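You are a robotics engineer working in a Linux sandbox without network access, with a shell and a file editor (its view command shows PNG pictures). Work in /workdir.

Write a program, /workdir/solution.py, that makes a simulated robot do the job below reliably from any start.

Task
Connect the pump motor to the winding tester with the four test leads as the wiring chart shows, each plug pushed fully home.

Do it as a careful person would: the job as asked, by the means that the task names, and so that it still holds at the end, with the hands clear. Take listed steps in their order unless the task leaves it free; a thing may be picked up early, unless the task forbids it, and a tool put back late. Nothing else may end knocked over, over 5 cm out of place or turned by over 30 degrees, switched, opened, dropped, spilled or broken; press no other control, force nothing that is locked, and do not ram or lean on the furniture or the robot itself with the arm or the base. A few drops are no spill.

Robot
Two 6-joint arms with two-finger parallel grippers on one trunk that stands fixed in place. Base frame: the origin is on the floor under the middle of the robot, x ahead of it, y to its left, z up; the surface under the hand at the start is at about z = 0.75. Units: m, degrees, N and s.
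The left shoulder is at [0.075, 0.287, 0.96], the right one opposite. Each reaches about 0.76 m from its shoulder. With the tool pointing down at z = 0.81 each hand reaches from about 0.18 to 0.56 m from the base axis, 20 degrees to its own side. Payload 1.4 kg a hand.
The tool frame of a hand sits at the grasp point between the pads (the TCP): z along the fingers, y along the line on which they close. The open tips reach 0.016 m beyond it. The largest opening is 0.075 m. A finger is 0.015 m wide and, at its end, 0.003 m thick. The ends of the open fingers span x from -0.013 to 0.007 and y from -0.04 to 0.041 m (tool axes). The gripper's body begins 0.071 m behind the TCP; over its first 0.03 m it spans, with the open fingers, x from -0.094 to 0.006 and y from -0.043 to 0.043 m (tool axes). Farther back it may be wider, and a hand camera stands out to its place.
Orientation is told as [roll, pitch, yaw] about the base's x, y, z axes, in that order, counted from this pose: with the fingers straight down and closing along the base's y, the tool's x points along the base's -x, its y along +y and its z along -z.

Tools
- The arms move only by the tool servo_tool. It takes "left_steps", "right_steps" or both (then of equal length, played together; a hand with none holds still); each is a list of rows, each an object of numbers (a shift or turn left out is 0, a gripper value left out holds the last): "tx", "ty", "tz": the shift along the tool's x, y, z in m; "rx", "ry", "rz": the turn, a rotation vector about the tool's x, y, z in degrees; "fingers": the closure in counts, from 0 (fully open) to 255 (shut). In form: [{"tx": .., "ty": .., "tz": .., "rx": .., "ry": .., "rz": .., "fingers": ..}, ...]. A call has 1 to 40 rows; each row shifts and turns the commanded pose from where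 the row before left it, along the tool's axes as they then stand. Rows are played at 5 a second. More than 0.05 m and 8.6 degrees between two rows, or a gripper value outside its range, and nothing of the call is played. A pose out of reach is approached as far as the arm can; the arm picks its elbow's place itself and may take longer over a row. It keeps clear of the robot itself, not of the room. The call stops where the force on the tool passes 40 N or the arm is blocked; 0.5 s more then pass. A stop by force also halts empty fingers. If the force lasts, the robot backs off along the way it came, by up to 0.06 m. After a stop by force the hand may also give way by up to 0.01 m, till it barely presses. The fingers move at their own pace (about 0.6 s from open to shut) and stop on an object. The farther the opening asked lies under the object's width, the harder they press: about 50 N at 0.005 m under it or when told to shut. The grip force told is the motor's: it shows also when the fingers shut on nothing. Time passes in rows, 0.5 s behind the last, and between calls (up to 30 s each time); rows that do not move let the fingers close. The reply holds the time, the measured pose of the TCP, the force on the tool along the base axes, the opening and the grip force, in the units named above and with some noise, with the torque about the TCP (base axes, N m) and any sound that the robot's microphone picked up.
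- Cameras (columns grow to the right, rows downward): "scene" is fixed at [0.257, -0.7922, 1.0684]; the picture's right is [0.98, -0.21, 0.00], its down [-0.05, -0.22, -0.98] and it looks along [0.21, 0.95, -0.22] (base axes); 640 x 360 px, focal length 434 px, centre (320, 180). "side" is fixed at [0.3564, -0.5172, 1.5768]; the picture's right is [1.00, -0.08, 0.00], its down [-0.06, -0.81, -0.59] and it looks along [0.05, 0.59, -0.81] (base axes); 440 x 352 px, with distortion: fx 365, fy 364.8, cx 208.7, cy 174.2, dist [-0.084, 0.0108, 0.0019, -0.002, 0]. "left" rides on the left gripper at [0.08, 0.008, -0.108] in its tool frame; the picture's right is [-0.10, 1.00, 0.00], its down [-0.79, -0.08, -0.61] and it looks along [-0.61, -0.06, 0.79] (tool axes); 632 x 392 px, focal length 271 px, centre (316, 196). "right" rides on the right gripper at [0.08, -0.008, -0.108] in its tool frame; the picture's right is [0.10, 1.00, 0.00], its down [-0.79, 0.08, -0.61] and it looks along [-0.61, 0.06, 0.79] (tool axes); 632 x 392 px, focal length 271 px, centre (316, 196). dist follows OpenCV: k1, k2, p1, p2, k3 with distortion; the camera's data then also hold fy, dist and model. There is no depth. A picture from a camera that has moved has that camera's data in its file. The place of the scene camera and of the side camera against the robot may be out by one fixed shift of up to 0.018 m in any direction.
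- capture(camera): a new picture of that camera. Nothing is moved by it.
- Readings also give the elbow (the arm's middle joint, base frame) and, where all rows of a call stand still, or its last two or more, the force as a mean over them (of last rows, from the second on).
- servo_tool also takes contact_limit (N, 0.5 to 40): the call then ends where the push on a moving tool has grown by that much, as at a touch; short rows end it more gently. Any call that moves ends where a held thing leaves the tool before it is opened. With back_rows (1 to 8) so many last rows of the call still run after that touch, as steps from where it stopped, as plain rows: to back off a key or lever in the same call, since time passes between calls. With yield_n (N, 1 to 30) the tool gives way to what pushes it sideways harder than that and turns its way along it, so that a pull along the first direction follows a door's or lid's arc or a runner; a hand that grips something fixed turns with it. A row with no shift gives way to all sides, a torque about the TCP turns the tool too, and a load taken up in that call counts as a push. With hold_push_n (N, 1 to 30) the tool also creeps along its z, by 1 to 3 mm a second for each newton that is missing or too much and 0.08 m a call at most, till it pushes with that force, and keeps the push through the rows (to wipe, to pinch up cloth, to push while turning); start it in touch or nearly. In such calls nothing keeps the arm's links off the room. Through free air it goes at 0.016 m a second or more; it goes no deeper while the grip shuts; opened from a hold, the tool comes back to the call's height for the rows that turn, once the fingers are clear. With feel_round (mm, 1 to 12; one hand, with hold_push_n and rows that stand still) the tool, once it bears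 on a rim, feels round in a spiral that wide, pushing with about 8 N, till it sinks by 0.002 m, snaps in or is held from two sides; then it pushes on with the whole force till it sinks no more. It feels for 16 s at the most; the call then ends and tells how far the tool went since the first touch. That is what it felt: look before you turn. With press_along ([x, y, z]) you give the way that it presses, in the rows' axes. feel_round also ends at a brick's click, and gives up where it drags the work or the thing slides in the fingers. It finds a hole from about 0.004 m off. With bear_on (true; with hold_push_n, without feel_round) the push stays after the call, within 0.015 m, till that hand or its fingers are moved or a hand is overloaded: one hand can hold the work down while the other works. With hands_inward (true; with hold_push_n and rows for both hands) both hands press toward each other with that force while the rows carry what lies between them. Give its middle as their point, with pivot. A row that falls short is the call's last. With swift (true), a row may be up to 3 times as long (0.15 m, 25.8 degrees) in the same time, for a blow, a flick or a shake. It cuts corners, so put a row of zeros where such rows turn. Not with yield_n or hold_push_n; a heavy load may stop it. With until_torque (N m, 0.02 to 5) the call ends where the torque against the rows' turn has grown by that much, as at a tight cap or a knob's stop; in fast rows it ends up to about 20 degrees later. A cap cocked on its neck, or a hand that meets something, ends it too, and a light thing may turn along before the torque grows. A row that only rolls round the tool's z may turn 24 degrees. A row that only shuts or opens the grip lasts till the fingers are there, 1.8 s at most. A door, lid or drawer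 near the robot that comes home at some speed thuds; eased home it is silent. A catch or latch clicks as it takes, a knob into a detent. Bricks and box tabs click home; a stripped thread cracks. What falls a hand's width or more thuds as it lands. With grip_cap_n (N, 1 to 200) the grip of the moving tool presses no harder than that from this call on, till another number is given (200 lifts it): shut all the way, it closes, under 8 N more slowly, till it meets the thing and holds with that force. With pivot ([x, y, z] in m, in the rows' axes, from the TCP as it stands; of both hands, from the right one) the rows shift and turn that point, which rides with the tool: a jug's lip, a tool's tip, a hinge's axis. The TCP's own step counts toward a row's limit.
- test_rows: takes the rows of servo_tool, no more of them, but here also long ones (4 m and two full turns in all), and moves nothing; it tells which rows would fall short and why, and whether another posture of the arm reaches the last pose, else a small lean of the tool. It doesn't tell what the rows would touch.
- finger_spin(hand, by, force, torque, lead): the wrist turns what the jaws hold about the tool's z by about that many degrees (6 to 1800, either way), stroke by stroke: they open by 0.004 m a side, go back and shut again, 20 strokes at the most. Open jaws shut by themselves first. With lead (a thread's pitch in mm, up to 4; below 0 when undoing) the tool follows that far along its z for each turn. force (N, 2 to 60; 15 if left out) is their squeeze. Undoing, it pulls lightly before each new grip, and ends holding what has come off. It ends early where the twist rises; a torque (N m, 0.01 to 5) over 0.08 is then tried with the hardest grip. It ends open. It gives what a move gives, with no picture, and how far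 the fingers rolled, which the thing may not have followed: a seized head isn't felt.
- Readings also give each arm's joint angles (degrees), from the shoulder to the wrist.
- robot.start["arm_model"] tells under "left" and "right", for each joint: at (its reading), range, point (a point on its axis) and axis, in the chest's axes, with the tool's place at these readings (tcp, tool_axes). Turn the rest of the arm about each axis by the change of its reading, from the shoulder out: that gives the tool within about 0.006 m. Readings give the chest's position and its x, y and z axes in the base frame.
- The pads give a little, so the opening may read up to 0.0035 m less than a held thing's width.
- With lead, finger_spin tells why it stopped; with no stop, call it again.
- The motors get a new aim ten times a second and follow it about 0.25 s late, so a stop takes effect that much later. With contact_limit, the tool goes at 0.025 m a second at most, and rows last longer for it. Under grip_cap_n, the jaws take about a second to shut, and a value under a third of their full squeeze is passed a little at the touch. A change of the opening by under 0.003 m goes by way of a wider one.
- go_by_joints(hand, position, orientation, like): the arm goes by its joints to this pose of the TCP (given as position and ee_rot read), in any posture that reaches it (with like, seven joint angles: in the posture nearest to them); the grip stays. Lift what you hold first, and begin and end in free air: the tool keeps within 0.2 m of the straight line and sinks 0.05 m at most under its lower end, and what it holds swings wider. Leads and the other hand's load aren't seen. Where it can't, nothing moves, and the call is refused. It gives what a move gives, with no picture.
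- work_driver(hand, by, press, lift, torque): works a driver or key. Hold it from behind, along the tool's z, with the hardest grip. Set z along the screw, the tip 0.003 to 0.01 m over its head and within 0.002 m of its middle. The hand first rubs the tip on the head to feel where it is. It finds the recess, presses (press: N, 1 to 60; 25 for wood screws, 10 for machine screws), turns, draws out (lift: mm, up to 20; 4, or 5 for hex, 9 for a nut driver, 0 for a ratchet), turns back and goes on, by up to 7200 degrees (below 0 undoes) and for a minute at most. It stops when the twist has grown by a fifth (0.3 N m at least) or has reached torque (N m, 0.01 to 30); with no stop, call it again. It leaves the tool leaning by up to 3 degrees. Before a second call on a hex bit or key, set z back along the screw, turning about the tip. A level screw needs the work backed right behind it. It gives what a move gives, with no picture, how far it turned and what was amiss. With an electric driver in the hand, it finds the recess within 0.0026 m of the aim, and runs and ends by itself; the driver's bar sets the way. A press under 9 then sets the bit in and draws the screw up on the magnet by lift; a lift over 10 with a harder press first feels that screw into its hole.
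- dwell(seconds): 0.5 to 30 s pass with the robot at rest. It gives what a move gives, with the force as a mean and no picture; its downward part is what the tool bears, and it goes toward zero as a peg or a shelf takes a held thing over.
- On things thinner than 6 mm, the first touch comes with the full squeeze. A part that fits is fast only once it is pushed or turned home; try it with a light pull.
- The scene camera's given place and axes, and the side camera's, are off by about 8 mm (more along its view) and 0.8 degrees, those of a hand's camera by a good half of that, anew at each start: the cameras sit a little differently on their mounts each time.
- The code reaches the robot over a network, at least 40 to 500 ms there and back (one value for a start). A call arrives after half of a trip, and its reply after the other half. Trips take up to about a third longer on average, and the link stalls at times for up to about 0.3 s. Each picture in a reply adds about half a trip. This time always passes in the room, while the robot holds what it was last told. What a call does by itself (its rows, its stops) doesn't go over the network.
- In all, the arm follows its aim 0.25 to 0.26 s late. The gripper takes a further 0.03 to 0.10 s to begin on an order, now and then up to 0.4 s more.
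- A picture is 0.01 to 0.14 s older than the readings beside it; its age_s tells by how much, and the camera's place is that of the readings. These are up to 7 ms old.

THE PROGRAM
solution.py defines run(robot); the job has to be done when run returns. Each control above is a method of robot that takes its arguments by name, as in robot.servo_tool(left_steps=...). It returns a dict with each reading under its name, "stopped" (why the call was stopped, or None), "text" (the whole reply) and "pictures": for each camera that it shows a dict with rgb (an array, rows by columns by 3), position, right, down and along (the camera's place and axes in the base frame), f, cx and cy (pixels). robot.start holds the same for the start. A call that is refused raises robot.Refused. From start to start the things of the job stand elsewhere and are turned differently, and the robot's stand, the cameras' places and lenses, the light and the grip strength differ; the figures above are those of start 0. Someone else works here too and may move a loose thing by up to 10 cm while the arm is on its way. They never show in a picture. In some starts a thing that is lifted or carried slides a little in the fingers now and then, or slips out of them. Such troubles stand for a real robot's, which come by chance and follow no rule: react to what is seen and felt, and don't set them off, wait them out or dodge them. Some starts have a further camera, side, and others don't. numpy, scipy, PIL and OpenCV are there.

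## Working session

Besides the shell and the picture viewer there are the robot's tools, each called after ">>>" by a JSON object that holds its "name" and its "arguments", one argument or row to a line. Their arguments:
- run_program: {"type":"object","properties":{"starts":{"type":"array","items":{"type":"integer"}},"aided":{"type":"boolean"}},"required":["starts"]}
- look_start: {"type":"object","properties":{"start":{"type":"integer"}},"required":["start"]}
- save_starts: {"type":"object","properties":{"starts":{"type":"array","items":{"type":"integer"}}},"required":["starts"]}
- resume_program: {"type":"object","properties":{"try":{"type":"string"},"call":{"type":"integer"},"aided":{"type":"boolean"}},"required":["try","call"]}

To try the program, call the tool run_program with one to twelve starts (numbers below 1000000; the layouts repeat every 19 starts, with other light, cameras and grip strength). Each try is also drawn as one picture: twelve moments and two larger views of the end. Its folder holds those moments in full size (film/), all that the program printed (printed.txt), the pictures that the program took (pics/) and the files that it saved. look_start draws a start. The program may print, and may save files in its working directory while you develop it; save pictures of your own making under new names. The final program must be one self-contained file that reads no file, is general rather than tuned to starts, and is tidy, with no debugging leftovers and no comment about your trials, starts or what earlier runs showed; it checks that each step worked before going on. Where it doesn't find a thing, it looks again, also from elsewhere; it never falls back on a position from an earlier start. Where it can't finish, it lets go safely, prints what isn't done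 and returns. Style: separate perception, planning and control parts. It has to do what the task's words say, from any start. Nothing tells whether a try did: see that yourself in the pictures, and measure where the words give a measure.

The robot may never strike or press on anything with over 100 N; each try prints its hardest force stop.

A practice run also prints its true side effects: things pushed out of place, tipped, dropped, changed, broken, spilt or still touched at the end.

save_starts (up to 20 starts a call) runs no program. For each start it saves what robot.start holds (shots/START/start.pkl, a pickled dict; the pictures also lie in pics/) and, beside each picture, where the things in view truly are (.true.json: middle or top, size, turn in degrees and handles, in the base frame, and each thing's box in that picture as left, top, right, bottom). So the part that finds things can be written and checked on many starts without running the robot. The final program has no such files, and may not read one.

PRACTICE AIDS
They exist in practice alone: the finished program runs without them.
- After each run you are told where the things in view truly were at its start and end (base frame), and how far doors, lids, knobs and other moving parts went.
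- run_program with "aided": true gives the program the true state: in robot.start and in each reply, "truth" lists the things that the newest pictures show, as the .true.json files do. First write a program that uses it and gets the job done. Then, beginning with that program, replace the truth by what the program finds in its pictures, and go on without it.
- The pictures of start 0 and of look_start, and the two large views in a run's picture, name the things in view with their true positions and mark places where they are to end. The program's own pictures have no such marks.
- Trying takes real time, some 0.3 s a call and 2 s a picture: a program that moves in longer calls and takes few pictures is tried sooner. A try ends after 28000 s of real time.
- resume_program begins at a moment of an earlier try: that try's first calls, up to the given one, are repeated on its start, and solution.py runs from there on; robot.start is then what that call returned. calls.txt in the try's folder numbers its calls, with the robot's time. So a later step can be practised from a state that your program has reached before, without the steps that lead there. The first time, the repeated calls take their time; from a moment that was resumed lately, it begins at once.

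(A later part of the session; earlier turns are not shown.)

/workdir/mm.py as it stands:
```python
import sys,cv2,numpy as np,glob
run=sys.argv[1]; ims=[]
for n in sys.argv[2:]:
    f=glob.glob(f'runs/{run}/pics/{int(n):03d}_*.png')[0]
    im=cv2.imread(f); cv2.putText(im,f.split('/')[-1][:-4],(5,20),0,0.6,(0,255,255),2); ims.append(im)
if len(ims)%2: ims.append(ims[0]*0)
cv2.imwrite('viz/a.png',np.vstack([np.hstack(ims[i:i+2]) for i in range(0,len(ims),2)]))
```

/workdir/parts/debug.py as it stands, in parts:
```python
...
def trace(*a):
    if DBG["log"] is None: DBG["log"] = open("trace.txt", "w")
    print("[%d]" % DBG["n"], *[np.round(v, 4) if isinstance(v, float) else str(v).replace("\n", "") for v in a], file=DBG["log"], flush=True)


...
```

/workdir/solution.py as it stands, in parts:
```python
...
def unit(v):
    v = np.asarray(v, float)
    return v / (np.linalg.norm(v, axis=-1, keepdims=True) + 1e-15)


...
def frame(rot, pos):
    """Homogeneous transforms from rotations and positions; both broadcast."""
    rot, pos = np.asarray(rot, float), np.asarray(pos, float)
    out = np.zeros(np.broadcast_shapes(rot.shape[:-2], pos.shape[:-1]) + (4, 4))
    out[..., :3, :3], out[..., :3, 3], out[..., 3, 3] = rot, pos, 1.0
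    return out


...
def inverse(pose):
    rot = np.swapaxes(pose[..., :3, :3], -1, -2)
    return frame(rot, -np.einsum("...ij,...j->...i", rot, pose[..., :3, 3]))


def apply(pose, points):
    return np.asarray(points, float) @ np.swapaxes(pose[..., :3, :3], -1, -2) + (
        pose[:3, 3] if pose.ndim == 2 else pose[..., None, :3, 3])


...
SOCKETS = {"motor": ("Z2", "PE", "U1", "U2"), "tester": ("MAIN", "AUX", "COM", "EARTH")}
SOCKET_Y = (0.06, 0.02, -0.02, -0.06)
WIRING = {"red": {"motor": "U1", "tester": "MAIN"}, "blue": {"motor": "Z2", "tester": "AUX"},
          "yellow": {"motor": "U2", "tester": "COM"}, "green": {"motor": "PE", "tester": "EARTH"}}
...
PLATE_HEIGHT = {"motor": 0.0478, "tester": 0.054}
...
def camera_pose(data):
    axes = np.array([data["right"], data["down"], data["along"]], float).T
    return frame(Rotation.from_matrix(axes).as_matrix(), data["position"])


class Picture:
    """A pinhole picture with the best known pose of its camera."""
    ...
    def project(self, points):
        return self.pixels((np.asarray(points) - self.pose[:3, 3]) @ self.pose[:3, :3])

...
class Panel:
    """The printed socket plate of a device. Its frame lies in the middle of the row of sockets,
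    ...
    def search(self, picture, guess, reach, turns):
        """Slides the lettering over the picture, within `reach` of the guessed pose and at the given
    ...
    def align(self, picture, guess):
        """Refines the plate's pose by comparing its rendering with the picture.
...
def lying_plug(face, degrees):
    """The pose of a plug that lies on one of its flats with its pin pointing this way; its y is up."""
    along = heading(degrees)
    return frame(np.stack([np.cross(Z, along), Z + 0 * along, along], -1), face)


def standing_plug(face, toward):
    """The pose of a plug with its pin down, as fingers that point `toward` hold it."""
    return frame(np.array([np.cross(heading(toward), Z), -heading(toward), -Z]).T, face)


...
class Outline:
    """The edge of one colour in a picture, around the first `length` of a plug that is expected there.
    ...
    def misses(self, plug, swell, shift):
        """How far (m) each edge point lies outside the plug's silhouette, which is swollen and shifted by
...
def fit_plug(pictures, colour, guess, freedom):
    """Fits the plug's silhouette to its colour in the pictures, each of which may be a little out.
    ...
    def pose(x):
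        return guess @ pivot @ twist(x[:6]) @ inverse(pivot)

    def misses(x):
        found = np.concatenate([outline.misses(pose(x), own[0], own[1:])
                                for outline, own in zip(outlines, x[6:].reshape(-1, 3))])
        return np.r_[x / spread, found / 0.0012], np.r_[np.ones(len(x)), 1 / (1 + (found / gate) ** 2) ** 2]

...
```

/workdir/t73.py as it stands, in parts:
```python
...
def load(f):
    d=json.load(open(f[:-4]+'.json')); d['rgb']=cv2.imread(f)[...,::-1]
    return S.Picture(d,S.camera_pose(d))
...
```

```bash
cd /workdir && cat > t75.py <<'EOF'
import glob,re,numpy as np
import solution as S
num=r'[-\d.e]+'
tot=0
for run in sorted(glob.glob('runs/01[3-9]*')+glob.glob('runs/020*')):
    try: L=open(run+'/trace.txt').read().split('\n')
    except: continue
    loose=[];ln=-1
    for i,l in enumerate(L):
        m=re.match(r'\[(\d+)\] loose (\w+) \[\s*(%s)\s+(%s)\s+(%s)\s*\] (%s)'%((num,)*4),l)
        if m:
            if int(m[1])!=ln: loose=[];ln=int(m[1])
            loose.append((m[2],S.lying_plug(np.array([float(m[k]) for k in (3,4,5)]),float(m[6]))))
        m=re.match(r"\[(\d+)\] STEP (\S+) \('(\w+)', '(\w+)'\) (\w+) \[\s*(%s)\s+(%s)\s+(%s)\s*\] (%s)"%((num,)*4),l)
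        if m:
            tot+=1
            p=S.lying_plug(np.array([float(m[k]) for k in (6,7,8)]),float(m[9]))
            neck=S.apply(p,[[0,0,-0.043-d] for d in np.arange(0,0.05,0.005)])
            for c,q in loose:
                if np.linalg.norm(q[:3,3]-p[:3,3])<0.01: continue
                body=S.apply(q,[[0,0,-d] for d in np.arange(0.02,0.065,0.005)])
                dist=np.linalg.norm(neck[:,None]-body,axis=-1).min()
                if dist<0.016:
                    nxt=[x.split('] ')[1][:45] for x in L[i+1:i+200] if re.search('SETBACK|HOME|laid|STEP',x)][:1]
                    print(run[5:],m[1],m[3],m[4],'insert' if l.strip().endswith('False') else 'move','other',c,'%.0f mm'%(1000*dist),nxt)
print(tot)
EOF
python3 t75.py
```

```text
013_start113 23 red motor insert other yellow 9 mm ["HOME ('red', 'motor')"]
013_start119 108 yellow motor insert other yellow 1 mm ["HOME ('yellow', 'motor')"]
013_start119 145 yellow tester insert other yellow 14 mm ['SETBACK the plug has been moved']
013_start119 168 yellow tester insert other yellow 10 mm ['SETBACK the plug has been moved']
013_start119 323 yellow tester insert other yellow 15 mm ['SETBACK the plug has been moved']
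013_start119 330 yellow tester insert other yellow 10 mm ['SETBACK the plug has been moved']
013_start119 337 yellow tester move other yellow 14 mm ['laid 0.0042']
013_start120 106 yellow motor insert other yellow 4 mm ['SETBACK the plug has slid in the fingers']
013_start120 144 yellow motor insert other yellow 15 mm ['SETBACK the grip is not on the plug']
013_start120 156 yellow tester insert other yellow 10 mm []
013_start122 23 red motor insert other yellow 12 mm ['SETBACK the plug has not snapped home']
013_start122 131 yellow motor insert other yellow 7 mm ['SETBACK the plug is not where it was']
013_start122 131 yellow motor insert other yellow 8 mm ['SETBACK the plug is not where it was']
013_start122 138 yellow motor insert other yellow 2 mm ['SETBACK the plug is not where it was']
013_start122 138 yellow motor insert other yellow 10 mm ['SETBACK the plug is not where it was']
013_start122 145 yellow motor move other yellow 9 mm ['laid 0.0051']
013_start122 145 yellow motor move other yellow 1 mm ['laid 0.0051']
016_start128 34 red tester insert other yellow 8 mm ['laid -0.0003']
016_start128 75 red motor insert other red 9 mm []
016_start128 195 red motor insert other red 10 mm ['SETBACK the plug has slid in the fingers']
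016_start128 220 red tester insert other red 13 mm ["HOME ('red', 'tester')"]
016_start128 256 yellow motor insert other yellow 12 mm ['SETBACK the plug has slid in the fingers']
016_start128 329 yellow tester insert other red 2 mm ["HOME ('yellow', 'tester')"]
016_start128 418 blue motor insert other red 7 mm ["HOME ('blue', 'motor')"]
016_start138 557 green tester insert other green 10 mm ['SETBACK the plug is not where it was']
016_start139 156 yellow tester insert other yellow 16 mm ['SETBACK the plug has been moved']
016_start139 163 yellow tester insert other yellow 16 mm ['SETBACK the plug has been moved']
016_start139 170 yellow tester move other yellow 16 mm ['laid 0.0046']
016_start142 74 red tester insert other yellow 14 mm ["HOME ('red', 'tester')"]
017_start131 561 yellow motor insert other yellow 10 mm ['SETBACK the plug has been moved']
017_start131 583 yellow motor insert other yellow 16 mm ['SETBACK the plug has been moved']
017_start138 112 yellow motor insert other yellow 13 mm ['SETBACK the plug has slid in the fingers']
017_start138 338 green tester insert other green 1 mm ['SETBACK the grip is not on the plug']
017_start138 352 green tester insert other green 2 mm ['SETBACK the plug has slid in the fingers']
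017_start138 376 green tester insert other green 5 mm ['SETBACK the pin does not find its hole']
017_start138 454 green tester move other green 12 mm ['laid 0.0003']
017_start139 148 yellow tester move other yellow 12 mm ['laid 0.005']
018_start154 226 blue motor insert other green 16 mm ["HOME ('blue', 'motor')"]
018_start161 151 yellow tester insert other yellow 2 mm ['SETBACK the plug has been moved']
018_start161 158 yellow tester insert other yellow 4 mm ['SETBACK a finger came down on something']
018_start161 169 yellow tester insert other yellow 2 mm ['SETBACK the plug has been moved']
018_start161 176 yellow tester move other yellow 1 mm ['laid 0.0022']
018_start170 58 red tester insert other yellow 6 mm ["HOME ('red', 'tester')"]
019_start179 34 red motor insert other yellow 11 mm ['laid -0.0007']
019_start179 122 yellow motor insert other yellow 8 mm ['SETBACK a finger came down on something']
019_start179 146 yellow motor insert other yellow 10 mm ['laid 0.005']
019_start179 292 blue tester insert other blue 5 mm ["HOME ('blue', 'tester')"]
019_start179 292 blue tester insert other green 13 mm ["HOME ('blue', 'tester')"]
019_start188 127 yellow motor insert other yellow 0 mm ['SETBACK the plug has slid in the fingers']
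019_start207 23 yellow motor insert other red 14 mm ["STEP 5.1406 ('red', 'tester') right [ 0.3527 "]
020_start138 326 red tester insert other yellow 15 mm ['SETBACK the plug has slid in the fingers']
020_start171 211 blue motor insert other green 16 mm ["HOME ('blue', 'motor')"]
020_start214 154 yellow motor insert other yellow 12 mm ["HOME ('yellow', 'motor')"]
020_start214 335 green tester insert other green 2 mm ['SETBACK the plug has slid in the fingers']
020_start217 361 green motor insert other green 2 mm ['SETBACK the plug did not come up']
020_start218 142 yellow tester insert other yellow 3 mm ['SETBACK the plug is not where it was']
020_start218 149 yellow tester insert other yellow 2 mm ['SETBACK the plug is not where it was']
020_start218 156 yellow tester insert other yellow 2 mm ["HOME ('yellow', 'tester')"]
020_start223 124 yellow motor insert other yellow 2 mm ['SETBACK the plug has slid in the fingers']
020_start225 125 yellow motor insert other yellow 2 mm ['SETBACK the plug has slid in the fingers']
020_start226 23 yellow motor insert other red 14 mm ['laid 0.0015']
863
```

```bash
cd /workdir && cat > t76.py <<'EOF'
import glob,re,numpy as np,pickle
for run in sorted(glob.glob('runs/01[789]*')+glob.glob('runs/020*')):
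    L=open(run+'/trace.txt').read().split('\n')
    C=None
    for i,l in enumerate(L):
        if 'UNTANGLE' in l:
            w=l.split(); over=w[3]
            laid=next((x for x in L[i:] if '] laid' in x or 'SETBACK' in x),None)
            n=int(re.match(r'\[(\d+)',laid)[1])
            C=C or pickle.load(open(run+'/calls.pkl','rb'))
            # first lookouts after
            got=None
            for m in range(n,min(n+90,len(C))):
                ts=[t for t in C[m][2].get('truth',[]) if t['name']==over+' test plug']
                if C[m][0]=='capture' and len(ts)==2: got=(m,[(t['centre'],t['yaw'],t['tilt']) for t in ts]); break
            rel=C[n][2][w[4]+'_position']
            print(run[5:],'L%d'%(int(run.split('start')[1])%19),*w[2:],laid[:22],np.round(rel,3),got)
EOF
python3 t76.py
```

```text
017_start124 L10 blue green right True [315] laid -0.0012 [ 0.417 -0.346  0.769] (326, [([0.399, -0.289, 0.756], -5.0, 90), ([0.424, -0.329, 0.757], 35.0, 86)])
017_start131 L17 red yellow left True [46] laid 0.0006 [0.414 0.354 0.767] (57, [([0.324, 0.327, 0.756], 164.0, 90), ([0.417, 0.344, 0.757], 150.0, 90)])
017_start138 L5 red yellow left False [35] laid 0.0061 [0.412 0.346 0.781] (40, [([0.396, 0.315, 0.757], -159.0, 90), ([0.411, 0.337, 0.757], 166.0, 90)])
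017_start138 L5 blue green right False [238] laid -0.0003 [ 0.423 -0.339  0.77 ] (243, [([0.426, -0.324, 0.758], -125.0, 86), ([0.455, -0.315, 0.756], -179.0, 90)])
017_start139 L6 red yellow left True [44] laid 0.0011 [0.426 0.349 0.767] (51, [([0.42, 0.335, 0.757], 163.0, 90), ([0.375, 0.304, 0.756], 173.0, 90)])
017_start160 L8 red yellow left True [32] SETBACK the hand  [0.412 0.101 0.838] (36, [([0.404, 0.014, 0.771], -129.0, 96), ([0.411, 0.002, 0.756], -146.0, 90)])
017_start160 L8 red yellow left True [61] laid 0.0057 [0.416 0.331 0.767] (68, [([0.417, 0.333, 0.769], -176.0, 90), ([0.416, 0.322, 0.756], 179.0, 90)])
017_start160 L8 blue green right True [278] laid 0.0002 [ 0.411 -0.349  0.771] (289, [([0.346, -0.311, 0.756], -11.0, 90), ([0.407, -0.335, 0.757], 10.0, 90)])
018_start161 L9 blue green right True [246] laid 0.003 [ 0.406 -0.355  0.78 ] (253, [([0.398, -0.348, 0.757], -7.0, 90), ([0.426, -0.353, 0.756], 5.0, 90)])
018_start166 L14 red yellow left False [35] laid 0.001 [0.422 0.347 0.772] (40, [([0.39, 0.324, 0.756], 176.0, 90), ([0.416, 0.329, 0.759], 174.0, 70)])
018_start168 L16 red yellow left True [45] laid 0.0006 [0.412 0.352 0.774] (56, [([0.314, 0.28, 0.756], 171.0, 90), ([0.4, 0.339, 0.757], 143.0, 90)])
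018_start168 L16 blue green right True [280] laid -0.0015 [ 0.421 -0.338  0.768] (291, [([0.422, -0.326, 0.757], 22.0, 89), ([0.355, -0.307, 0.756], 15.0, 90)])
019_start176 L5 red yellow left False [36] laid 0.0107 [0.41  0.345 0.786] (41, [([0.409, 0.317, 0.756], -172.0, 90), ([0.394, 0.342, 0.763], 145.0, 74)])
019_start176 L5 blue green right False [214] laid 0.0089 [ 0.42  -0.336  0.778] (219, [([0.403, -0.321, 0.757], -24.0, 89), ([0.43, -0.314, 0.756], -1.0, 90)])
019_start177 L6 red yellow left True [45] laid 0.0009 [0.426 0.349 0.767] (52, [([0.426, 0.339, 0.757], 163.0, 90), ([0.353, 0.307, 0.756], 176.0, 90)])
019_start179 L8 red blue right True [46] laid -0.0007 [ 0.409 -0.35   0.772] (53, [([0.289, -0.314, 0.756], -2.0, 90), ([0.407, -0.338, 0.756], 41.0, 90)])
019_start179 L8 yellow blue right True [126] SETBACK a finger [ 0.34  -0.674  0.861] (134, [([0.351, -0.205, 0.756], -58.0, 90), ([0.407, -0.338, 0.756], 48.0, 90)])
019_start179 L8 yellow blue right True [157] laid 0.005 [ 0.407 -0.347  0.776] (164, [([0.337, -0.385, 0.757], -91.0, 90), ([0.398, -0.338, 0.758], 3.0, 79)])
019_start179 L8 blue green right True [285] laid 0.0056 [ 0.414 -0.346  0.778] (291, [([0.38, -0.394, 0.757], 11.0, 90), ([0.413, -0.337, 0.758], 1.0, 86)])
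019_start181 L10 blue green right True [182] laid -0.0009 [ 0.418 -0.346  0.768] (193, [([0.326, -0.285, 0.756], 1.0, 90), ([0.426, -0.33, 0.756], 36.0, 90)])
019_start185 L14 red yellow left False [36] laid 0.0005 [0.424 0.348 0.772] (41, [([0.391, 0.339, 0.756], 179.0, 90), ([0.415, 0.332, 0.759], -178.0, 76)])
019_start187 L16 red yellow left True [44] laid 0.0009 [0.412 0.352 0.774] (55, [([0.261, 0.568, 0.431], 123.0, 0), ([0.398, 0.338, 0.759], 166.0, 75)])
019_start187 L16 blue green right True [311] laid -0.0016 [ 0.422 -0.338  0.768] (322, [([0.425, -0.327, 0.757], 21.0, 89), ([0.347, -0.304, 0.756], 15.0, 90)])
019_start188 L17 red yellow left True [46] laid 0.0152 [0.414 0.353 0.78 ] (57, [([0.4, 0.357, 0.757], -56.0, 90), ([0.425, 0.329, 0.76], -3.0, 99)])
019_start195 L5 red yellow left False [36] laid 0.0107 [0.41  0.348 0.786] (41, [([0.409, 0.337, 0.767], -166.0, 70), ([0.406, 0.354, 0.756], -179.0, 90)])
019_start195 L5 blue green right False [310] laid 0.0098 [ 0.419 -0.334  0.778] (315, [([0.391, -0.317, 0.757], -44.0, 90), ([0.428, -0.312, 0.756], 0.0, 90)])
019_start207 L17 red yellow left True [44] laid 0.0006 [0.415 0.356 0.768] (54, [([0.313, 0.323, 0.756], 157.0, 90), ([0.415, 0.348, 0.757], 148.0, 90)])
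020_start138 L5 red yellow left False [38] laid 0.0111 [0.41  0.348 0.786] (43, [([0.399, 0.338, 0.758], -165.0, 82), ([0.409, 0.359, 0.756], -179.0, 90)])
020_start138 L5 blue green right False [400] laid 0.0076 [ 0.422 -0.335  0.779] (405, [([0.399, -0.315, 0.757], -36.0, 90), ([0.427, -0.309, 0.756], -2.0, 90)])
020_start214 L5 red yellow left False [37] laid 0.0027 [0.415 0.346 0.776] (42, [([0.394, 0.322, 0.759], -154.0, 86), ([0.41, 0.335, 0.757], 171.0, 90)])
020_start214 L5 blue green right False [233] laid 0.0006 [ 0.423 -0.338  0.771] (238, [([0.429, -0.321, 0.76], -41.0, 73), ([0.455, -0.315, 0.757], 173.0, 90)])
020_start215 L6 red yellow left True [45] laid 0.0024 [0.427 0.348 0.767] (52, [([0.427, 0.331, 0.757], 164.0, 89), ([0.355, 0.311, 0.756], 169.0, 90)])
020_start217 L8 red yellow left True [46] laid 0.0029 [0.415 0.327 0.764] (53, [([0.419, 0.321, 0.757], 179.0, 90), ([0.368, 0.307, 0.756], -177.0, 90)])
020_start217 L8 blue green right True [219] laid -0.0001 [ 0.411 -0.348  0.771] (230, [([0.343, -0.308, 0.756], -10.0, 90), ([0.408, -0.337, 0.757], 13.0, 90)])
020_start218 L9 blue green right True [208] SETBACK the hand [ 0.329 -0.495  0.919] None
020_start219 L10 blue green right True [177] laid -0.0006 [ 0.417 -0.346  0.768] (188, [([0.381, -0.29, 0.756], -6.0, 90), ([0.424, -0.333, 0.757], 37.0, 88)])
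020_start223 L14 red yellow left False [35] laid 0.001 [0.424 0.347 0.772] (40, [([0.393, 0.336, 0.756], 179.0, 90), ([0.416, 0.331, 0.759], 179.0, 74)])
020_start225 L16 red yellow left True [45] laid 0.0011 [0.412 0.352 0.774] (56, [([0.319, 0.288, 0.756], -11.0, 90), ([0.362, 0.321, 0.758], 94.0, 86)])
020_start225 L16 blue green right True [345] laid -0.0017 [ 0.422 -0.338  0.768] (356, [([0.424, -0.323, 0.757], 20.0, 89), ([0.363, -0.294, 0.756], 6.0, 90)])
020_start226 L17 red yellow left False [36] laid 0.0015 [0.414 0.356 0.768] (41, [([0.327, 0.323, 0.756], 162.0, 90), ([0.415, 0.35, 0.757], 149.0, 90)])
```

```bash
cd /workdir && ./sm.sh 020_start138 | cut -c1-220 | head -20; ls runs/020_start138/pics | grep png | tr '\n' ' ' | cut -c1-1500
```

```text
== 020_start138 [1003] END 4222.4738 290.7833
UNTANGLE(red yello left False) 
[23] yellow-m L c0.1: laid 
[44] red-m L c3.0: 11 x11 O 17! 23 HOME 
[89] red-t L c3.0: 11 O 17! 23 HOME 
[124] yellow-m L c4.0: <131:the grip is not on the plug> 
[136] yellow-m L c6.0: 11 O 17 23! HOME 
[187] FETCH yellow-t L c15.4: laid 
[204] yellow-t L c0.6: FSTOP212 <212:the hand was stopped on its way> <213:the hand fell short> <214:the hand fell short> laid 
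[223] yellow-t L c1.1: FSTOP231 <231:the hand was stopped on its way> <232:the hand fell short> laid 
[240] yellow-t R c2.3: FSTOP249 <249:the hand was stopped on its way> laid 
[257] yellow-t R c1.3: FSTOP267 <267:the hand was stopped on its way> FSTOP268 <268:the hand was stopped on its way> FSTOP269 <269:the hand was stopped on its way> FSTOP270 <270:the hand was stopped on its way> THUD271 
[275] yellow-t L c8.5 MOVE: laid THUD289 <289:the hand was stopped on its way> 
   [304] reseat <304:the plug is out of its socket> 
[309] red-t L c7.2 MOVE: laid 
[326] red-t L c5.0: <346:the plug has slid in the fingers> laid 
[355] red-t L c5.0: 11 O 17! 23 HOME UNTANGLE(blue green right False) 
[388] green-t R c0.4: laid 
[406] blue-t R c0.0: 11 O 17! 23 HOME 
[439] blue-m L c4.7 MOVE: laid 
000_left.png 000_right.png 000_scene.png 000_side.png 002_left.png 003_right.png 006_left.png 007_right.png 009_left.png 011_right.png 013_left.png 014_right.png 017_left.png 018_right.png 020_left.png 021_right.png 026_left.png 027_right.png 031_left.png 054_left.png 055_right.png 059_left.png 072_left.png 073_right.png 075_left.png 076_right.png 083_left.png 084_right.png 088_left.png 089_right.png 094_left.png 095_right.png 1003_left.png 1004_right.png 1006_left.png 1007_right.png 1009_left.png 1010_right.png 1012_left.png 1013_right.png 1015_left.png 1016_right.png 1019_left.png 1020_right.png 1025_left.png 1030_left.png 1035_left.png 1036_right.png 1039_left.png 103_right.png 1053_left.png 1054_right.png 1057_left.png 109_left.png 110_right.png 113_left.png 124_left.png 125_right.png 127_left.png 128_right.png 135_left.png 136_right.png 144_right.png 149_left.png 150_right.png 153_left.png 163_left.png 164_right.png 167_left.png 179_left.png 180_right.png 182_left.png 183_right.png 190_left.png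 191_right.png 199_right.png 204_left.png 205_right.png 207_left.png 208_right.png 210_left.png 211_right.png 214_left.png 215_right.png 217_left.png 218_right.png 220_left.png 221_right.png 226_left.png 230_left.png 239_left.png 240_right.png 243_left.png 260_left.png 261_right.png 264_left.png 279_left.png 280_right.png 283_right.png 297_left.png 298_right.png 301_right.png 316_left.png 317_right.png 321_left.png 336_left.png 339_right.png 341_right.png 343_right.png 347_left.png
```

```bash
cd /workdir && python3 mm.py 020_start138 149 153 167 179 199 204
```

```text
(no output)
```

View /workdir/viz/a.png

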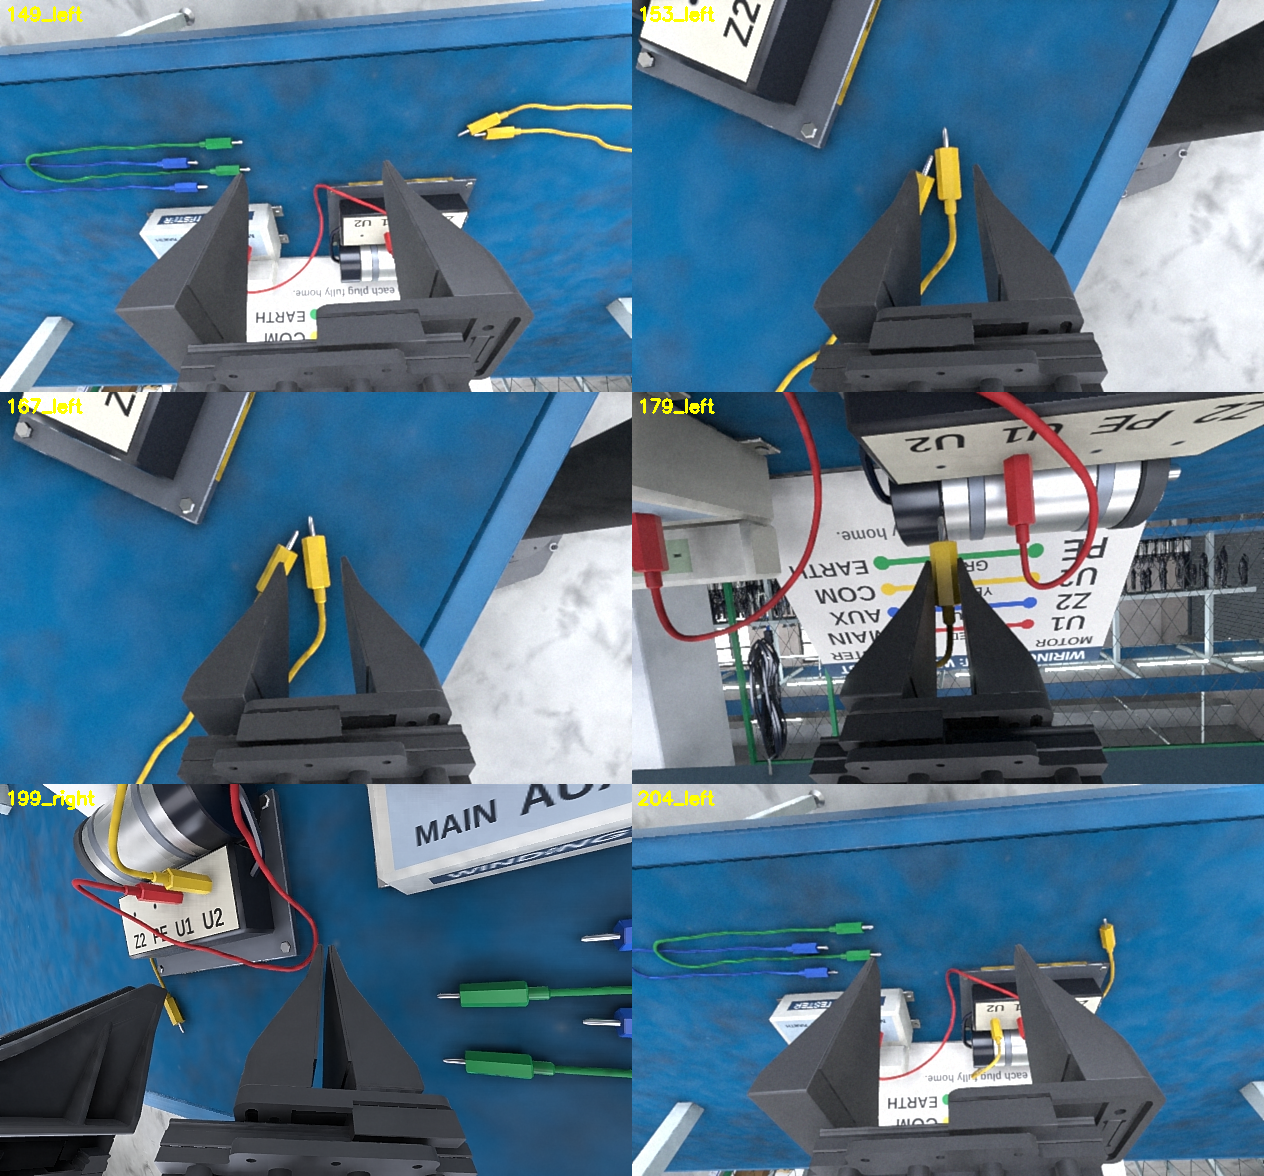

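```bash
cd /workdir && python3 - <<'EOF'
import glob,json,numpy as np,pickle,re
seen={}
for run in sorted(glob.glob('runs/01[3-9]*')+glob.glob('runs/020*')):
    L=int(run.split('start')[1])%19
    if L in seen: continue
    try:
        tr=open(run+'/trace.txt').read()
        m=re.search(r"survey \{.*?'motor': array\(\[\s*([-\d.]+),\s*([-\d.]+)",tr)
        C=pickle.load(open(run+'/calls.pkl','rb'))
    except Exception as e: continue
    T=C[0][2]['truth']
    seen[L]=(float(m[1]),float(m[2]),{c:[t['centre'][:2] for t in T if t['name']==c+' test plug'] for c in ('red','yellow','blue','green')})
for L,(x,y,P) in sorted(seen.items()):
    print(L,'motor %.2f %.2f'%(x,y),' '.join('%s[%s]'%(c[0],' '.join('%.2f/%+.2f'%(p[1],(p[1]-y) if c in('red','yellow') else (y-0.3-p[1])) for p in ps)) for c,ps in P.items()))
EOF
grep -n "def plan_step" -B3 -A18 parts/plan.py
```

```text
329-                       end, hand, plug, grasps[few[grasp]], spots[spot])
330-
331-
332:def plan_step(room, layout, end, tried):
333-    """The best next step toward one end of a lead: to put a loose plug in, or first to lay it elsewhere.
334-    What has been tried costs more. Returns None if no hand can grip a plug of this colour."""
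335-    return cheapest(step for plug in layout.plugs[end[0]] for steps in (inserting_steps, moving_steps)
336-                    for step in steps(room, layout, end, plug, tried))
337-
338-
339-def plan_clearing(room, layout, ends, tried):
340-    """A step that takes a plug for one of these ends from where the slack of a finished lead will hang."""
341-    return cheapest(step for end in ends for plug in layout.plugs[end[0]] if room.from_slack(plug_middle(plug)) < 1
342-                    and sum(earlier.end[0] == end[0] for earlier in tried) < 3
343-                    for step in moving_steps(room, layout, end, plug, tried))
344-
345-
346-def plan_grip(room, layout, hand, colour, tried):
347-    """The best way for this hand to take hold of a lead, if it can be so as to put the plug in later."""
348-    end, steps = (colour, "motor" if hand == "left" else "tester"), []
349-    for plug in layout.plugs[colour]:
350-        cost, grasps = carrying_grasps(room, hand, plug)Traceback (most recent call last):
  File "<stdin>", line 12, in <module>
TypeError: 'NoneType' object is not subscriptable
```

```bash
cd /workdir && python3 - <<'EOF'
import glob,json,numpy as np,pickle,re
seen={}
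for run in sorted(glob.glob('runs/01[3-9]*')+glob.glob('runs/020*')):
    L=int(run.split('start')[1])%19
    if L in seen: continue
    try:
        tr=open(run+'/trace.txt').read()
        m=re.search(r"survey \{.*?'motor': array\(\[\s*([-\d.]+)\s*,\s*([-\d.]+)",tr)
        C=pickle.load(open(run+'/calls.pkl','rb')); m[1]
    except Exception as e: continue
    T=C[0][2]['truth']
    seen[L]=(float(m[1]),float(m[2]),{c:[t['centre'][:2] for t in T if t['name']==c+' test plug'] for c in ('red','yellow','blue','green')})
for L,(x,y,P) in sorted(seen.items()):
    print(L,'motor %.2f %.2f'%(x,y),' '.join('%s[%s]'%(c[0],' '.join('%.2f/%+.2f'%(p[1],(p[1]-y) if c in('red','yellow') else (y-0.3-p[1])) for p in ps)) for c,ps in P.items()))
EOF
```

```text
0 motor 0.55 0.19 r[0.05/-0.14 0.06/-0.13] y[0.09/-0.10 0.09/-0.10] b[-0.13/+0.02 -0.13/+0.02] g[-0.02/-0.09 -0.04/-0.07]
1 motor 0.49 0.15 r[0.05/-0.10 0.07/-0.08] y[0.11/-0.04 0.11/-0.04] b[-0.03/-0.12 -0.04/-0.11] g[-0.18/+0.04 -0.18/+0.03]
2 motor 0.55 0.11 r[0.04/-0.07 0.04/-0.07] y[-0.01/-0.12 -0.02/-0.13] b[-0.11/-0.08 -0.11/-0.08] g[-0.15/-0.04 -0.14/-0.05]
3 motor 0.56 0.15 r[-0.01/-0.16 -0.03/-0.18] y[-0.02/-0.17 -0.00/-0.15] b[-0.10/-0.05 -0.09/-0.06] g[-0.20/+0.05 -0.19/+0.04]
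4 motor 0.54 0.05 r[-0.07/-0.12 -0.07/-0.12] y[-0.06/-0.11 -0.05/-0.11] b[-0.23/-0.02 -0.23/-0.02] g[-0.21/-0.04 -0.20/-0.05]
5 motor 0.56 0.24 r[0.14/-0.10 0.14/-0.10] y[0.10/-0.14 0.11/-0.13] b[-0.06/+0.00 -0.06/+0.01] g[0.01/-0.07 0.01/-0.07]
6 motor 0.49 0.10 r[-0.02/-0.12 -0.03/-0.13] y[-0.04/-0.14 -0.04/-0.14] b[-0.12/-0.08 -0.12/-0.08] g[-0.14/-0.06 -0.14/-0.06]
7 motor 0.55 0.20 r[0.05/-0.14 0.06/-0.14] y[0.16/-0.04 0.16/-0.04] b[-0.13/+0.03 -0.12/+0.02] g[0.03/-0.14 0.05/-0.16]
8 motor 0.50 0.11 r[-0.03/-0.14 -0.04/-0.15] y[-0.02/-0.13 0.00/-0.10] b[-0.12/-0.07 -0.11/-0.08] g[-0.24/+0.05 -0.25/+0.06]
9 motor 0.54 0.22 r[0.11/-0.11 0.11/-0.11] y[0.14/-0.08 0.14/-0.09] b[0.05/-0.13 0.05/-0.13] g[-0.07/-0.01 -0.06/-0.02]
10 motor 0.55 0.10 r[0.03/-0.08 0.02/-0.08] y[-0.08/-0.18 -0.11/-0.21] b[-0.21/+0.01 -0.20/+0.01] g[-0.12/-0.08 -0.13/-0.07]
11 motor 0.56 0.20 r[0.09/-0.11 0.09/-0.10] y[0.12/-0.08 0.11/-0.08] b[-0.03/-0.08 -0.03/-0.07] g[-0.03/-0.07 -0.01/-0.09]
12 motor 0.56 0.25 r[0.22/-0.03 0.21/-0.03] y[0.11/-0.14 0.14/-0.11] b[-0.07/+0.01 -0.09/+0.04] g[0.08/-0.13 0.10/-0.15]
13 motor 0.54 0.05 r[-0.01/-0.06 -0.01/-0.06] y[-0.05/-0.10 -0.05/-0.10] b[-0.12/-0.13 -0.11/-0.14] g[-0.26/+0.01 -0.25/-0.00]
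14 motor 0.55 0.25 r[0.10/-0.15 0.10/-0.15] y[0.18/-0.07 0.17/-0.08] b[0.03/-0.08 0.02/-0.07] g[-0.03/-0.02 -0.03/-0.02]
15 motor 0.55 0.20 r[0.06/-0.14 0.05/-0.15] y[0.15/-0.05 0.15/-0.05] b[-0.10/-0.01 -0.10/+0.00] g[-0.07/-0.04 -0.05/-0.05]
16 motor 0.56 0.14 r[0.07/-0.07 0.05/-0.09] y[0.05/-0.09 0.07/-0.07] b[-0.15/-0.01 -0.14/-0.02] g[-0.15/-0.01 -0.15/-0.01]
17 motor 0.54 0.09 r[0.02/-0.07 0.00/-0.08] y[-0.07/-0.16 -0.08/-0.16] b[-0.18/-0.03 -0.20/-0.01] g[-0.07/-0.15 -0.08/-0.14]
18 motor 0.51 0.14 r[0.02/-0.12 -0.00/-0.15] y[0.06/-0.08 0.06/-0.09] b[-0.12/-0.03 -0.12/-0.03] g[-0.14/-0.02 -0.12/-0.04]
```

```bash
cd /workdir && cat > t77.py <<'EOF'
import sys,glob,json,cv2,numpy as np,pickle,re
import solution as S
panels={n:S.Panel(n) for n in S.SOCKETS}
def load(f):
    d=json.load(open(f[:-4]+'.json')); d['rgb']=cv2.imread(f)[...,::-1]
    return S.Picture(d,S.camera_pose(d))
def rim(picture,colour,plug):
    o=S.Outline(picture,colour,plug)
    face,rear=picture.project(S.apply(plug,[0*S.Z,-S.BODY*S.Z]))
    on=(o.normals@S.unit(face-rear)>0.6)&~o.cut&(np.abs(o.misses(plug,0,0))<0.0012)
    return on.sum()/(0.013*o.scale)
out=[]
for run in sorted(glob.glob('runs/018*')+glob.glob('runs/019*')+glob.glob('runs/020*'))+['runs/025_start300','runs/025_start301']:
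    if '025' in run: my={'300':0.2,'301':0.15}[run[-3:]]; mx=0.552
    else:
        m=re.search(r"survey \{.*?'motor': array\(\[\s*([-\d.]+)\s*,\s*([-\d.]+)",open(run+'/trace.txt').read())
        if not m: continue
        mx=0.552 if float(m[1])>0.527 else 0.502; my=round(float(m[2])/0.05)*0.05
    fs=sorted([f for f in glob.glob(run+'/pics/*.png')],key=lambda f:int(f.split('/')[-1].split('_')[0]))[-4:]
    for f in fs:
        dev='motor' if 'left' in f else 'tester'
        plate=S.frame(np.eye(3),[mx+0.007*(dev=='tester'),my-0.3*(dev=='tester'),S.TABLE+S.PLATE_HEIGHT[dev]])
        p=load(f)
        if np.linalg.norm(p.pose[:3,3]-plate[:3,3])>0.3: continue
        g,score=panels[dev].search(p,plate,(0.05,0.05),range(-12,13,4))
        found=score>0.25 and panels[dev].align(p,g)
        if not found or found[2]<0.8: continue
        p.pose=plate@S.inverse(found[0])
        row=[]
        for colour in S.WIRING:
            sock=S.apply(plate,[0,S.SOCKET_Y[S.SOCKETS[dev].index(S.WIRING[colour][dev])],S.SEAT])
            plug,[(vis,agr)]=S.fit_plug([p],colour,S.standing_plug(sock,0.0),S.STANDING)
            r=rim(p,colour,plug) if vis>0.1 and agr>0.3 else 0
            out.append((run,f,dev,colour,1000*(plug[2,3]-sock[2]),vis,agr,r))
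pickle.dump(out,open('t77.pkl','wb'))
A=np.array([o[4:] for o in out]); ok=(A[:,1]>0.5)&(A[:,2]>0.75)
print(len(A),ok.sum())
for lo,hi in ((0,0.2),(0.2,0.4),(0.4,0.6),(0.6,0.8),(0.8,1.0),(1.0,3)):
    s=ok&(A[:,3]>=lo)&(A[:,3]<hi)
    if s.any(): print(lo,hi,s.sum(),np.round(np.percentile(A[s,0],[0,5,25,50,75,95,100]),2))
for o in out:
    if o[5]>0.5 and o[6]>0.75 and (o[4]>0.8 or '025_start301' in o[0]): print(o[1][5:],o[3],np.round(o[4:],2))
EOF
time python3 t77.py
```

```text
396 322
0 0.2 34 [-1.66 -1.03 -0.68 -0.17  0.31  1.02  1.41]
0.2 0.4 13 [-7.33 -3.9  -0.73 -0.26  0.11  2.29  5.01]
0.4 0.6 12 [-1.7  -1.42 -0.85 -0.55 -0.28  2.31  5.13]
0.6 0.8 5 [-0.32 -0.26  0.01  0.29  0.41  0.56  0.6 ]
0.8 1.0 18 [-2.53 -1.15 -0.54 -0.2   0.11  0.38  1.01]
1.0 3 240 [-3.16 -1.11 -0.69 -0.37 -0.06  0.42  1.36]
018_start156/pics/342_left.png yellow [1.41 0.99 0.87 0.12]
018_start164/pics/473_right.png yellow [1.11 0.91 1.   0.1 ]
018_start170/pics/427_right.png yellow [0.82 0.95 1.   0.05]
019_start171/pics/392_left.png blue [1.36 1.   0.93 1.1 ]
019_start177/pics/360_left.png yellow [5.01 0.83 0.92 0.23]
020_start225/pics/542_left.png yellow [5.13 1.   0.95 0.52]
020_start225/pics/545_right.png yellow [1.01 0.86 1.   0.93]
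025_start301/pics/594_left.png red [0.97 0.95 0.98 0.  ]
025_start301/pics/594_left.png yellow [0.2  1.   0.98 0.99]
025_start301/pics/594_left.png green [-0.18  0.9   0.98  1.49]
025_start301/pics/596_left.png red [0.88 0.83 0.98 0.  ]
025_start301/pics/596_left.png blue [-0.98  0.51  0.99  0.  ]
025_start301/pics/596_left.png yellow [-0.49  1.    0.93  1.47]
025_start301/pics/596_left.png green [-0.59  1.    0.96  1.58]
025_start301/pics/599_right.png red [-0.08  0.94  1.    0.  ]
025_start301/pics/599_right.png blue [0.05 0.82 0.99 1.8 ]
025_start301/pics/599_right.png yellow [0.64 0.86 1.   1.55]
025_start301/pics/599_right.png green [-0.53  1.    0.93  1.55]
real	1m46.378s
user	1m46.987s
sys	0m2.594s
```

```bash
cd /workdir && grep -n "def plug_height" -A12 parts/job.py && grep -n "def reseat" -A42 parts/job.py && grep -n "def inspect" -A42 parts/job.py && grep -n "def let_go" -A20 parts/job.py && grep -n "def agreement" -B2 -A12 parts/plugs.py && grep -n "PROUD" parts/*.py
```

```text
187:    def plug_height(self, picture, end):
188-        """How far a plug stands out of its socket: infinite if it is not there, None if the view is blocked."""
189-        socket = self.room.socket(*end)
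190-        plug, [(visible, agreement)] = fit_plug([picture], end[0], standing_plug(socket, 0.0), STANDING)
191-        trace("seat", end, 1000 * (plug[:3, 3] - socket), plug[:3, 2], visible, agreement)
192-        overlay([picture], plug)
193-        if visible < 0.5:
194-            return None
195-        return plug[2, 3] - socket[2] if agreement > 0.75 else np.inf
196-
197-    # ---- Handling
198-
199-    def rest(self, hand):
456:    def reseat(self, end):
457-        """Grips a plug that stands in its socket anew and pushes it home. If that has not helped before,
458-        a cable may be caught under it, so it is pulled out and put in again."""
459-        arms, socket = self.arms, self.room.socket(*end)
460-        self.repeats[end] += 1
461-        hand = min(HANDS, key=lambda hand: plan_insertion(self.room, hand, USUAL_HOLD, end)[0])
462-        toward = self.come_near(hand, USUAL_HOLD, end, gap=PICK_GAP)
463-        pictures = [self.anchored_look(seeing, end[1]) for seeing in (hand, OTHER[hand])]
464-        plug, seen = fit_plug(pictures, end[0], standing_plug(socket + 0.004 * Z, 0.0), STANDING)
465-        trace("reseat", 1000 * (plug[:3, 3] - socket), plug[:3, 2], seen.ravel())
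466-        overlay(pictures, plug)
467-        if seen[:, 1].max() < 0.7:
468-            self.unplugged(end)
469-            raise Setback("the plug is out of its socket")
470-        if end in self.latched - self.tugged and seen[:, 1].min() > 0.8 and plug[2, 3] - socket[2] < PROUD / 2:
471-            self.home.add(end)
472-            return
473-        tool = inverse(self.drift.get(hand, np.eye(4))) @ upright(USUAL_HOLD, plug[:3, 3], toward)
474-        arms.settle(hand, shifted(tool, -0.03 * tool[:3, 2]), 0.0015)
475-        arms.settle(hand, tool, 0.0015)
476-        arms.grip(hand, 0.0)
477-        self.holds.append(Hold(hand, end, USUAL_HOLD, USUAL_HOLD))
478-        mouth = shifted(arms.tool(hand), (socket[2] + PIN - plug[2, 3]) * Z)
479-        gripped = is_plug(arms.held_width(hand))
480-        if gripped and self.repeats[end] > 1:
481-            arms.push(hand, mouth, USUAL_HOLD[:3, 3], -self.PULL)
482-            trace("PULLED", 1000 * (arms.tool(hand) - mouth)[:3, 3])
483-            self.ease(shifted(mouth, 0.022 * Z))
484-            self.unplugged(end)
485-            arms.popped = False
486-            self.insert(toward, crossed=True)
487-        else:
488-            self.let_go(gripped and self.push_home(mouth, (self.LIGHT_PUSH, *self.HARD_PUSHES)))
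489-
490-    def withdraw(self):
491-        """Lays down what the hands still hold, a snagged lead where it came from, and brings them to rest."""
492-        arms = self.arms
493-        while self.holds:
494-            hand, end, _, _ = self.hold
495-            if len(self.holds) == 1:
496-                self.rest(OTHER[hand])
497-            self.repeats["laying"] += 1
498-            if arms.held_width(hand) > 0.002 and self.repeats["laying"] <= 3:
508:    def inspect(self):
509-        """Looks at all plugs that were put in, and takes back those that are not home any more."""
510-        popped, self.arms.popped = self.arms.popped, False
511-        for device, hand in (("motor", "left"), ("tester", "right")):
512-            unsure = [end for end in self.home if end[1] == device]
513-            for around in (180, 140, 220):
514-                view = unsure and plan_view(self.room, hand, self.calibration.device(device)[:3, 3], around,
515-                                            self.arms.state(OTHER[hand]))
516-                if unsure and view is not None:
517-                    self.arms.travel({hand: view}, gap=SHUT_GAP)
518-                    self.drift = {}
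519-                    picture = self.anchored_look(hand, device)
520-                    heights = {end: self.plug_height(picture, end) for end in unsure}
521-                    unsure = [end for end, height in heights.items() if height is None or height > PROUD]
522-            self.home -= set(unsure)
523-            if popped:
524-                self.latched -= set(unsure)
525-            self.rest(hand)
526-
527-    def carry_out(self, step):
528-        """Does a step, or first what has to come before it."""
529-        colour = step.end[0]
530-        covering = [over for under, over in sorted(self.covers) if under == colour and self.is_loose(under)
531-                    and self.is_loose(over) and self.repeats[under, over] < 2]
532-        if isinstance(step, Fetch):
533-            self.fetch(step)
534-        elif step.end in self.snagged and not self.is_loose(colour):
535-            self.lift_over(step.end)
536-        elif covering:
537-            self.uncover(colour, covering[0])
538-        else:
539-            later = [end for end in ENDS[4:] if end[0] != colour and self.is_loose(end[0])]
540-            step = plan_clearing(self.room, self.layout, later, self.tried) or step
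541-            self.pick(step)
542-            if step.spot is not None:
543-                self.lay_down([step.spot])
544-        if self.holds:
545-            hand, end, gripped, _ = self.hold
546-            self.insert(self.come_near(hand, gripped, end, carrying=True))
547-
548-    def work(self):
549-        """Goes on until all plugs are home or nothing more can be done. They are inspected at the end,
550-        and whenever one was heard to pop out."""
421:    def let_go(self, snapped):
422-        """Opens the fingers around a plug that stands in its socket, draws them back and sees that it is home."""
423-        arms, (hand, end, _, _) = self.arms, self.hold
424-        self.room.plugged.add(end)
425-        if snapped:
426-            self.latched.add(end)
427-        self.release(FREE_GAP)
428-        back = -unit(arms.tool(hand)[:3, 2] * [1, 1, 0])
429-        arms.nudge(hand, 0.035 * back + 0.004 * Z)
430-        arms.nudge(hand, 0.04 * back + 0.04 * Z)
431-        height = self.plug_height(self.anchored_look(OTHER[hand], end[1]), end)
432-        self.calibration.fit()
433-        if end not in self.latched or height is not None and height > PROUD:
434-            raise Setback("the plug is not home")
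435-        self.home.add(end)
436-        trace("HOME", end)
437-
438-    def insert(self, toward, crossed=False):
439-        """Puts the held plug in the socket that the hand has come near."""
440-        arms, (hand, end, _, _) = self.arms, self.hold
441-        try:
85-        return np.where(self.cut, np.maximum(miss, 0), miss)
86-
87:    def agreement(self, plug):
88-        """The visible share of the plug's body, and how well the colour fills it and no more (at best 1)."""
89-        body = self.picture.silhouette([apply(plug, prism(0.0066, 12, -0.0005, -BODY))])
90-        whole = 2 * 0.0066 * BODY * self.scale ** 2
91-        inside = body & (self.mask | ~self.unknown)
92-        around = self.picture.silhouette([apply(plug, prism(0.012, 12, 0.005, -BODY + 0.004))])
93-        around &= ~grow(self.picture.silhouette([apply(plug, PLUG_HULLS[0])]), 1 + 0.001 * self.scale) & ~self.unknown
94-        fill = (self.mask & inside).sum() / max(inside.sum(), 1)
95-        spill = (self.thick & around).sum() / max(around.sum(), 1)
96-        return inside.sum() / max(body.sum(), 0.4 * whole), fill - spill
97-
98-
99-def fit_plug(pictures, colour, guess, freedom):
parts/facts.py:16:PROUD = 0.0013  # a plug that stands higher than that is not home
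parts/job.py:433:        if end not in self.latched or height is not None and height > PROUD:
parts/job.py:470:        if end in self.latched - self.tugged and seen[:, 1].min() > 0.8 and plug[2, 3] - socket[2] < PROUD / 2:
parts/job.py:521:                    unsure = [end for end, height in heights.items() if height is None or height > PROUD]
```

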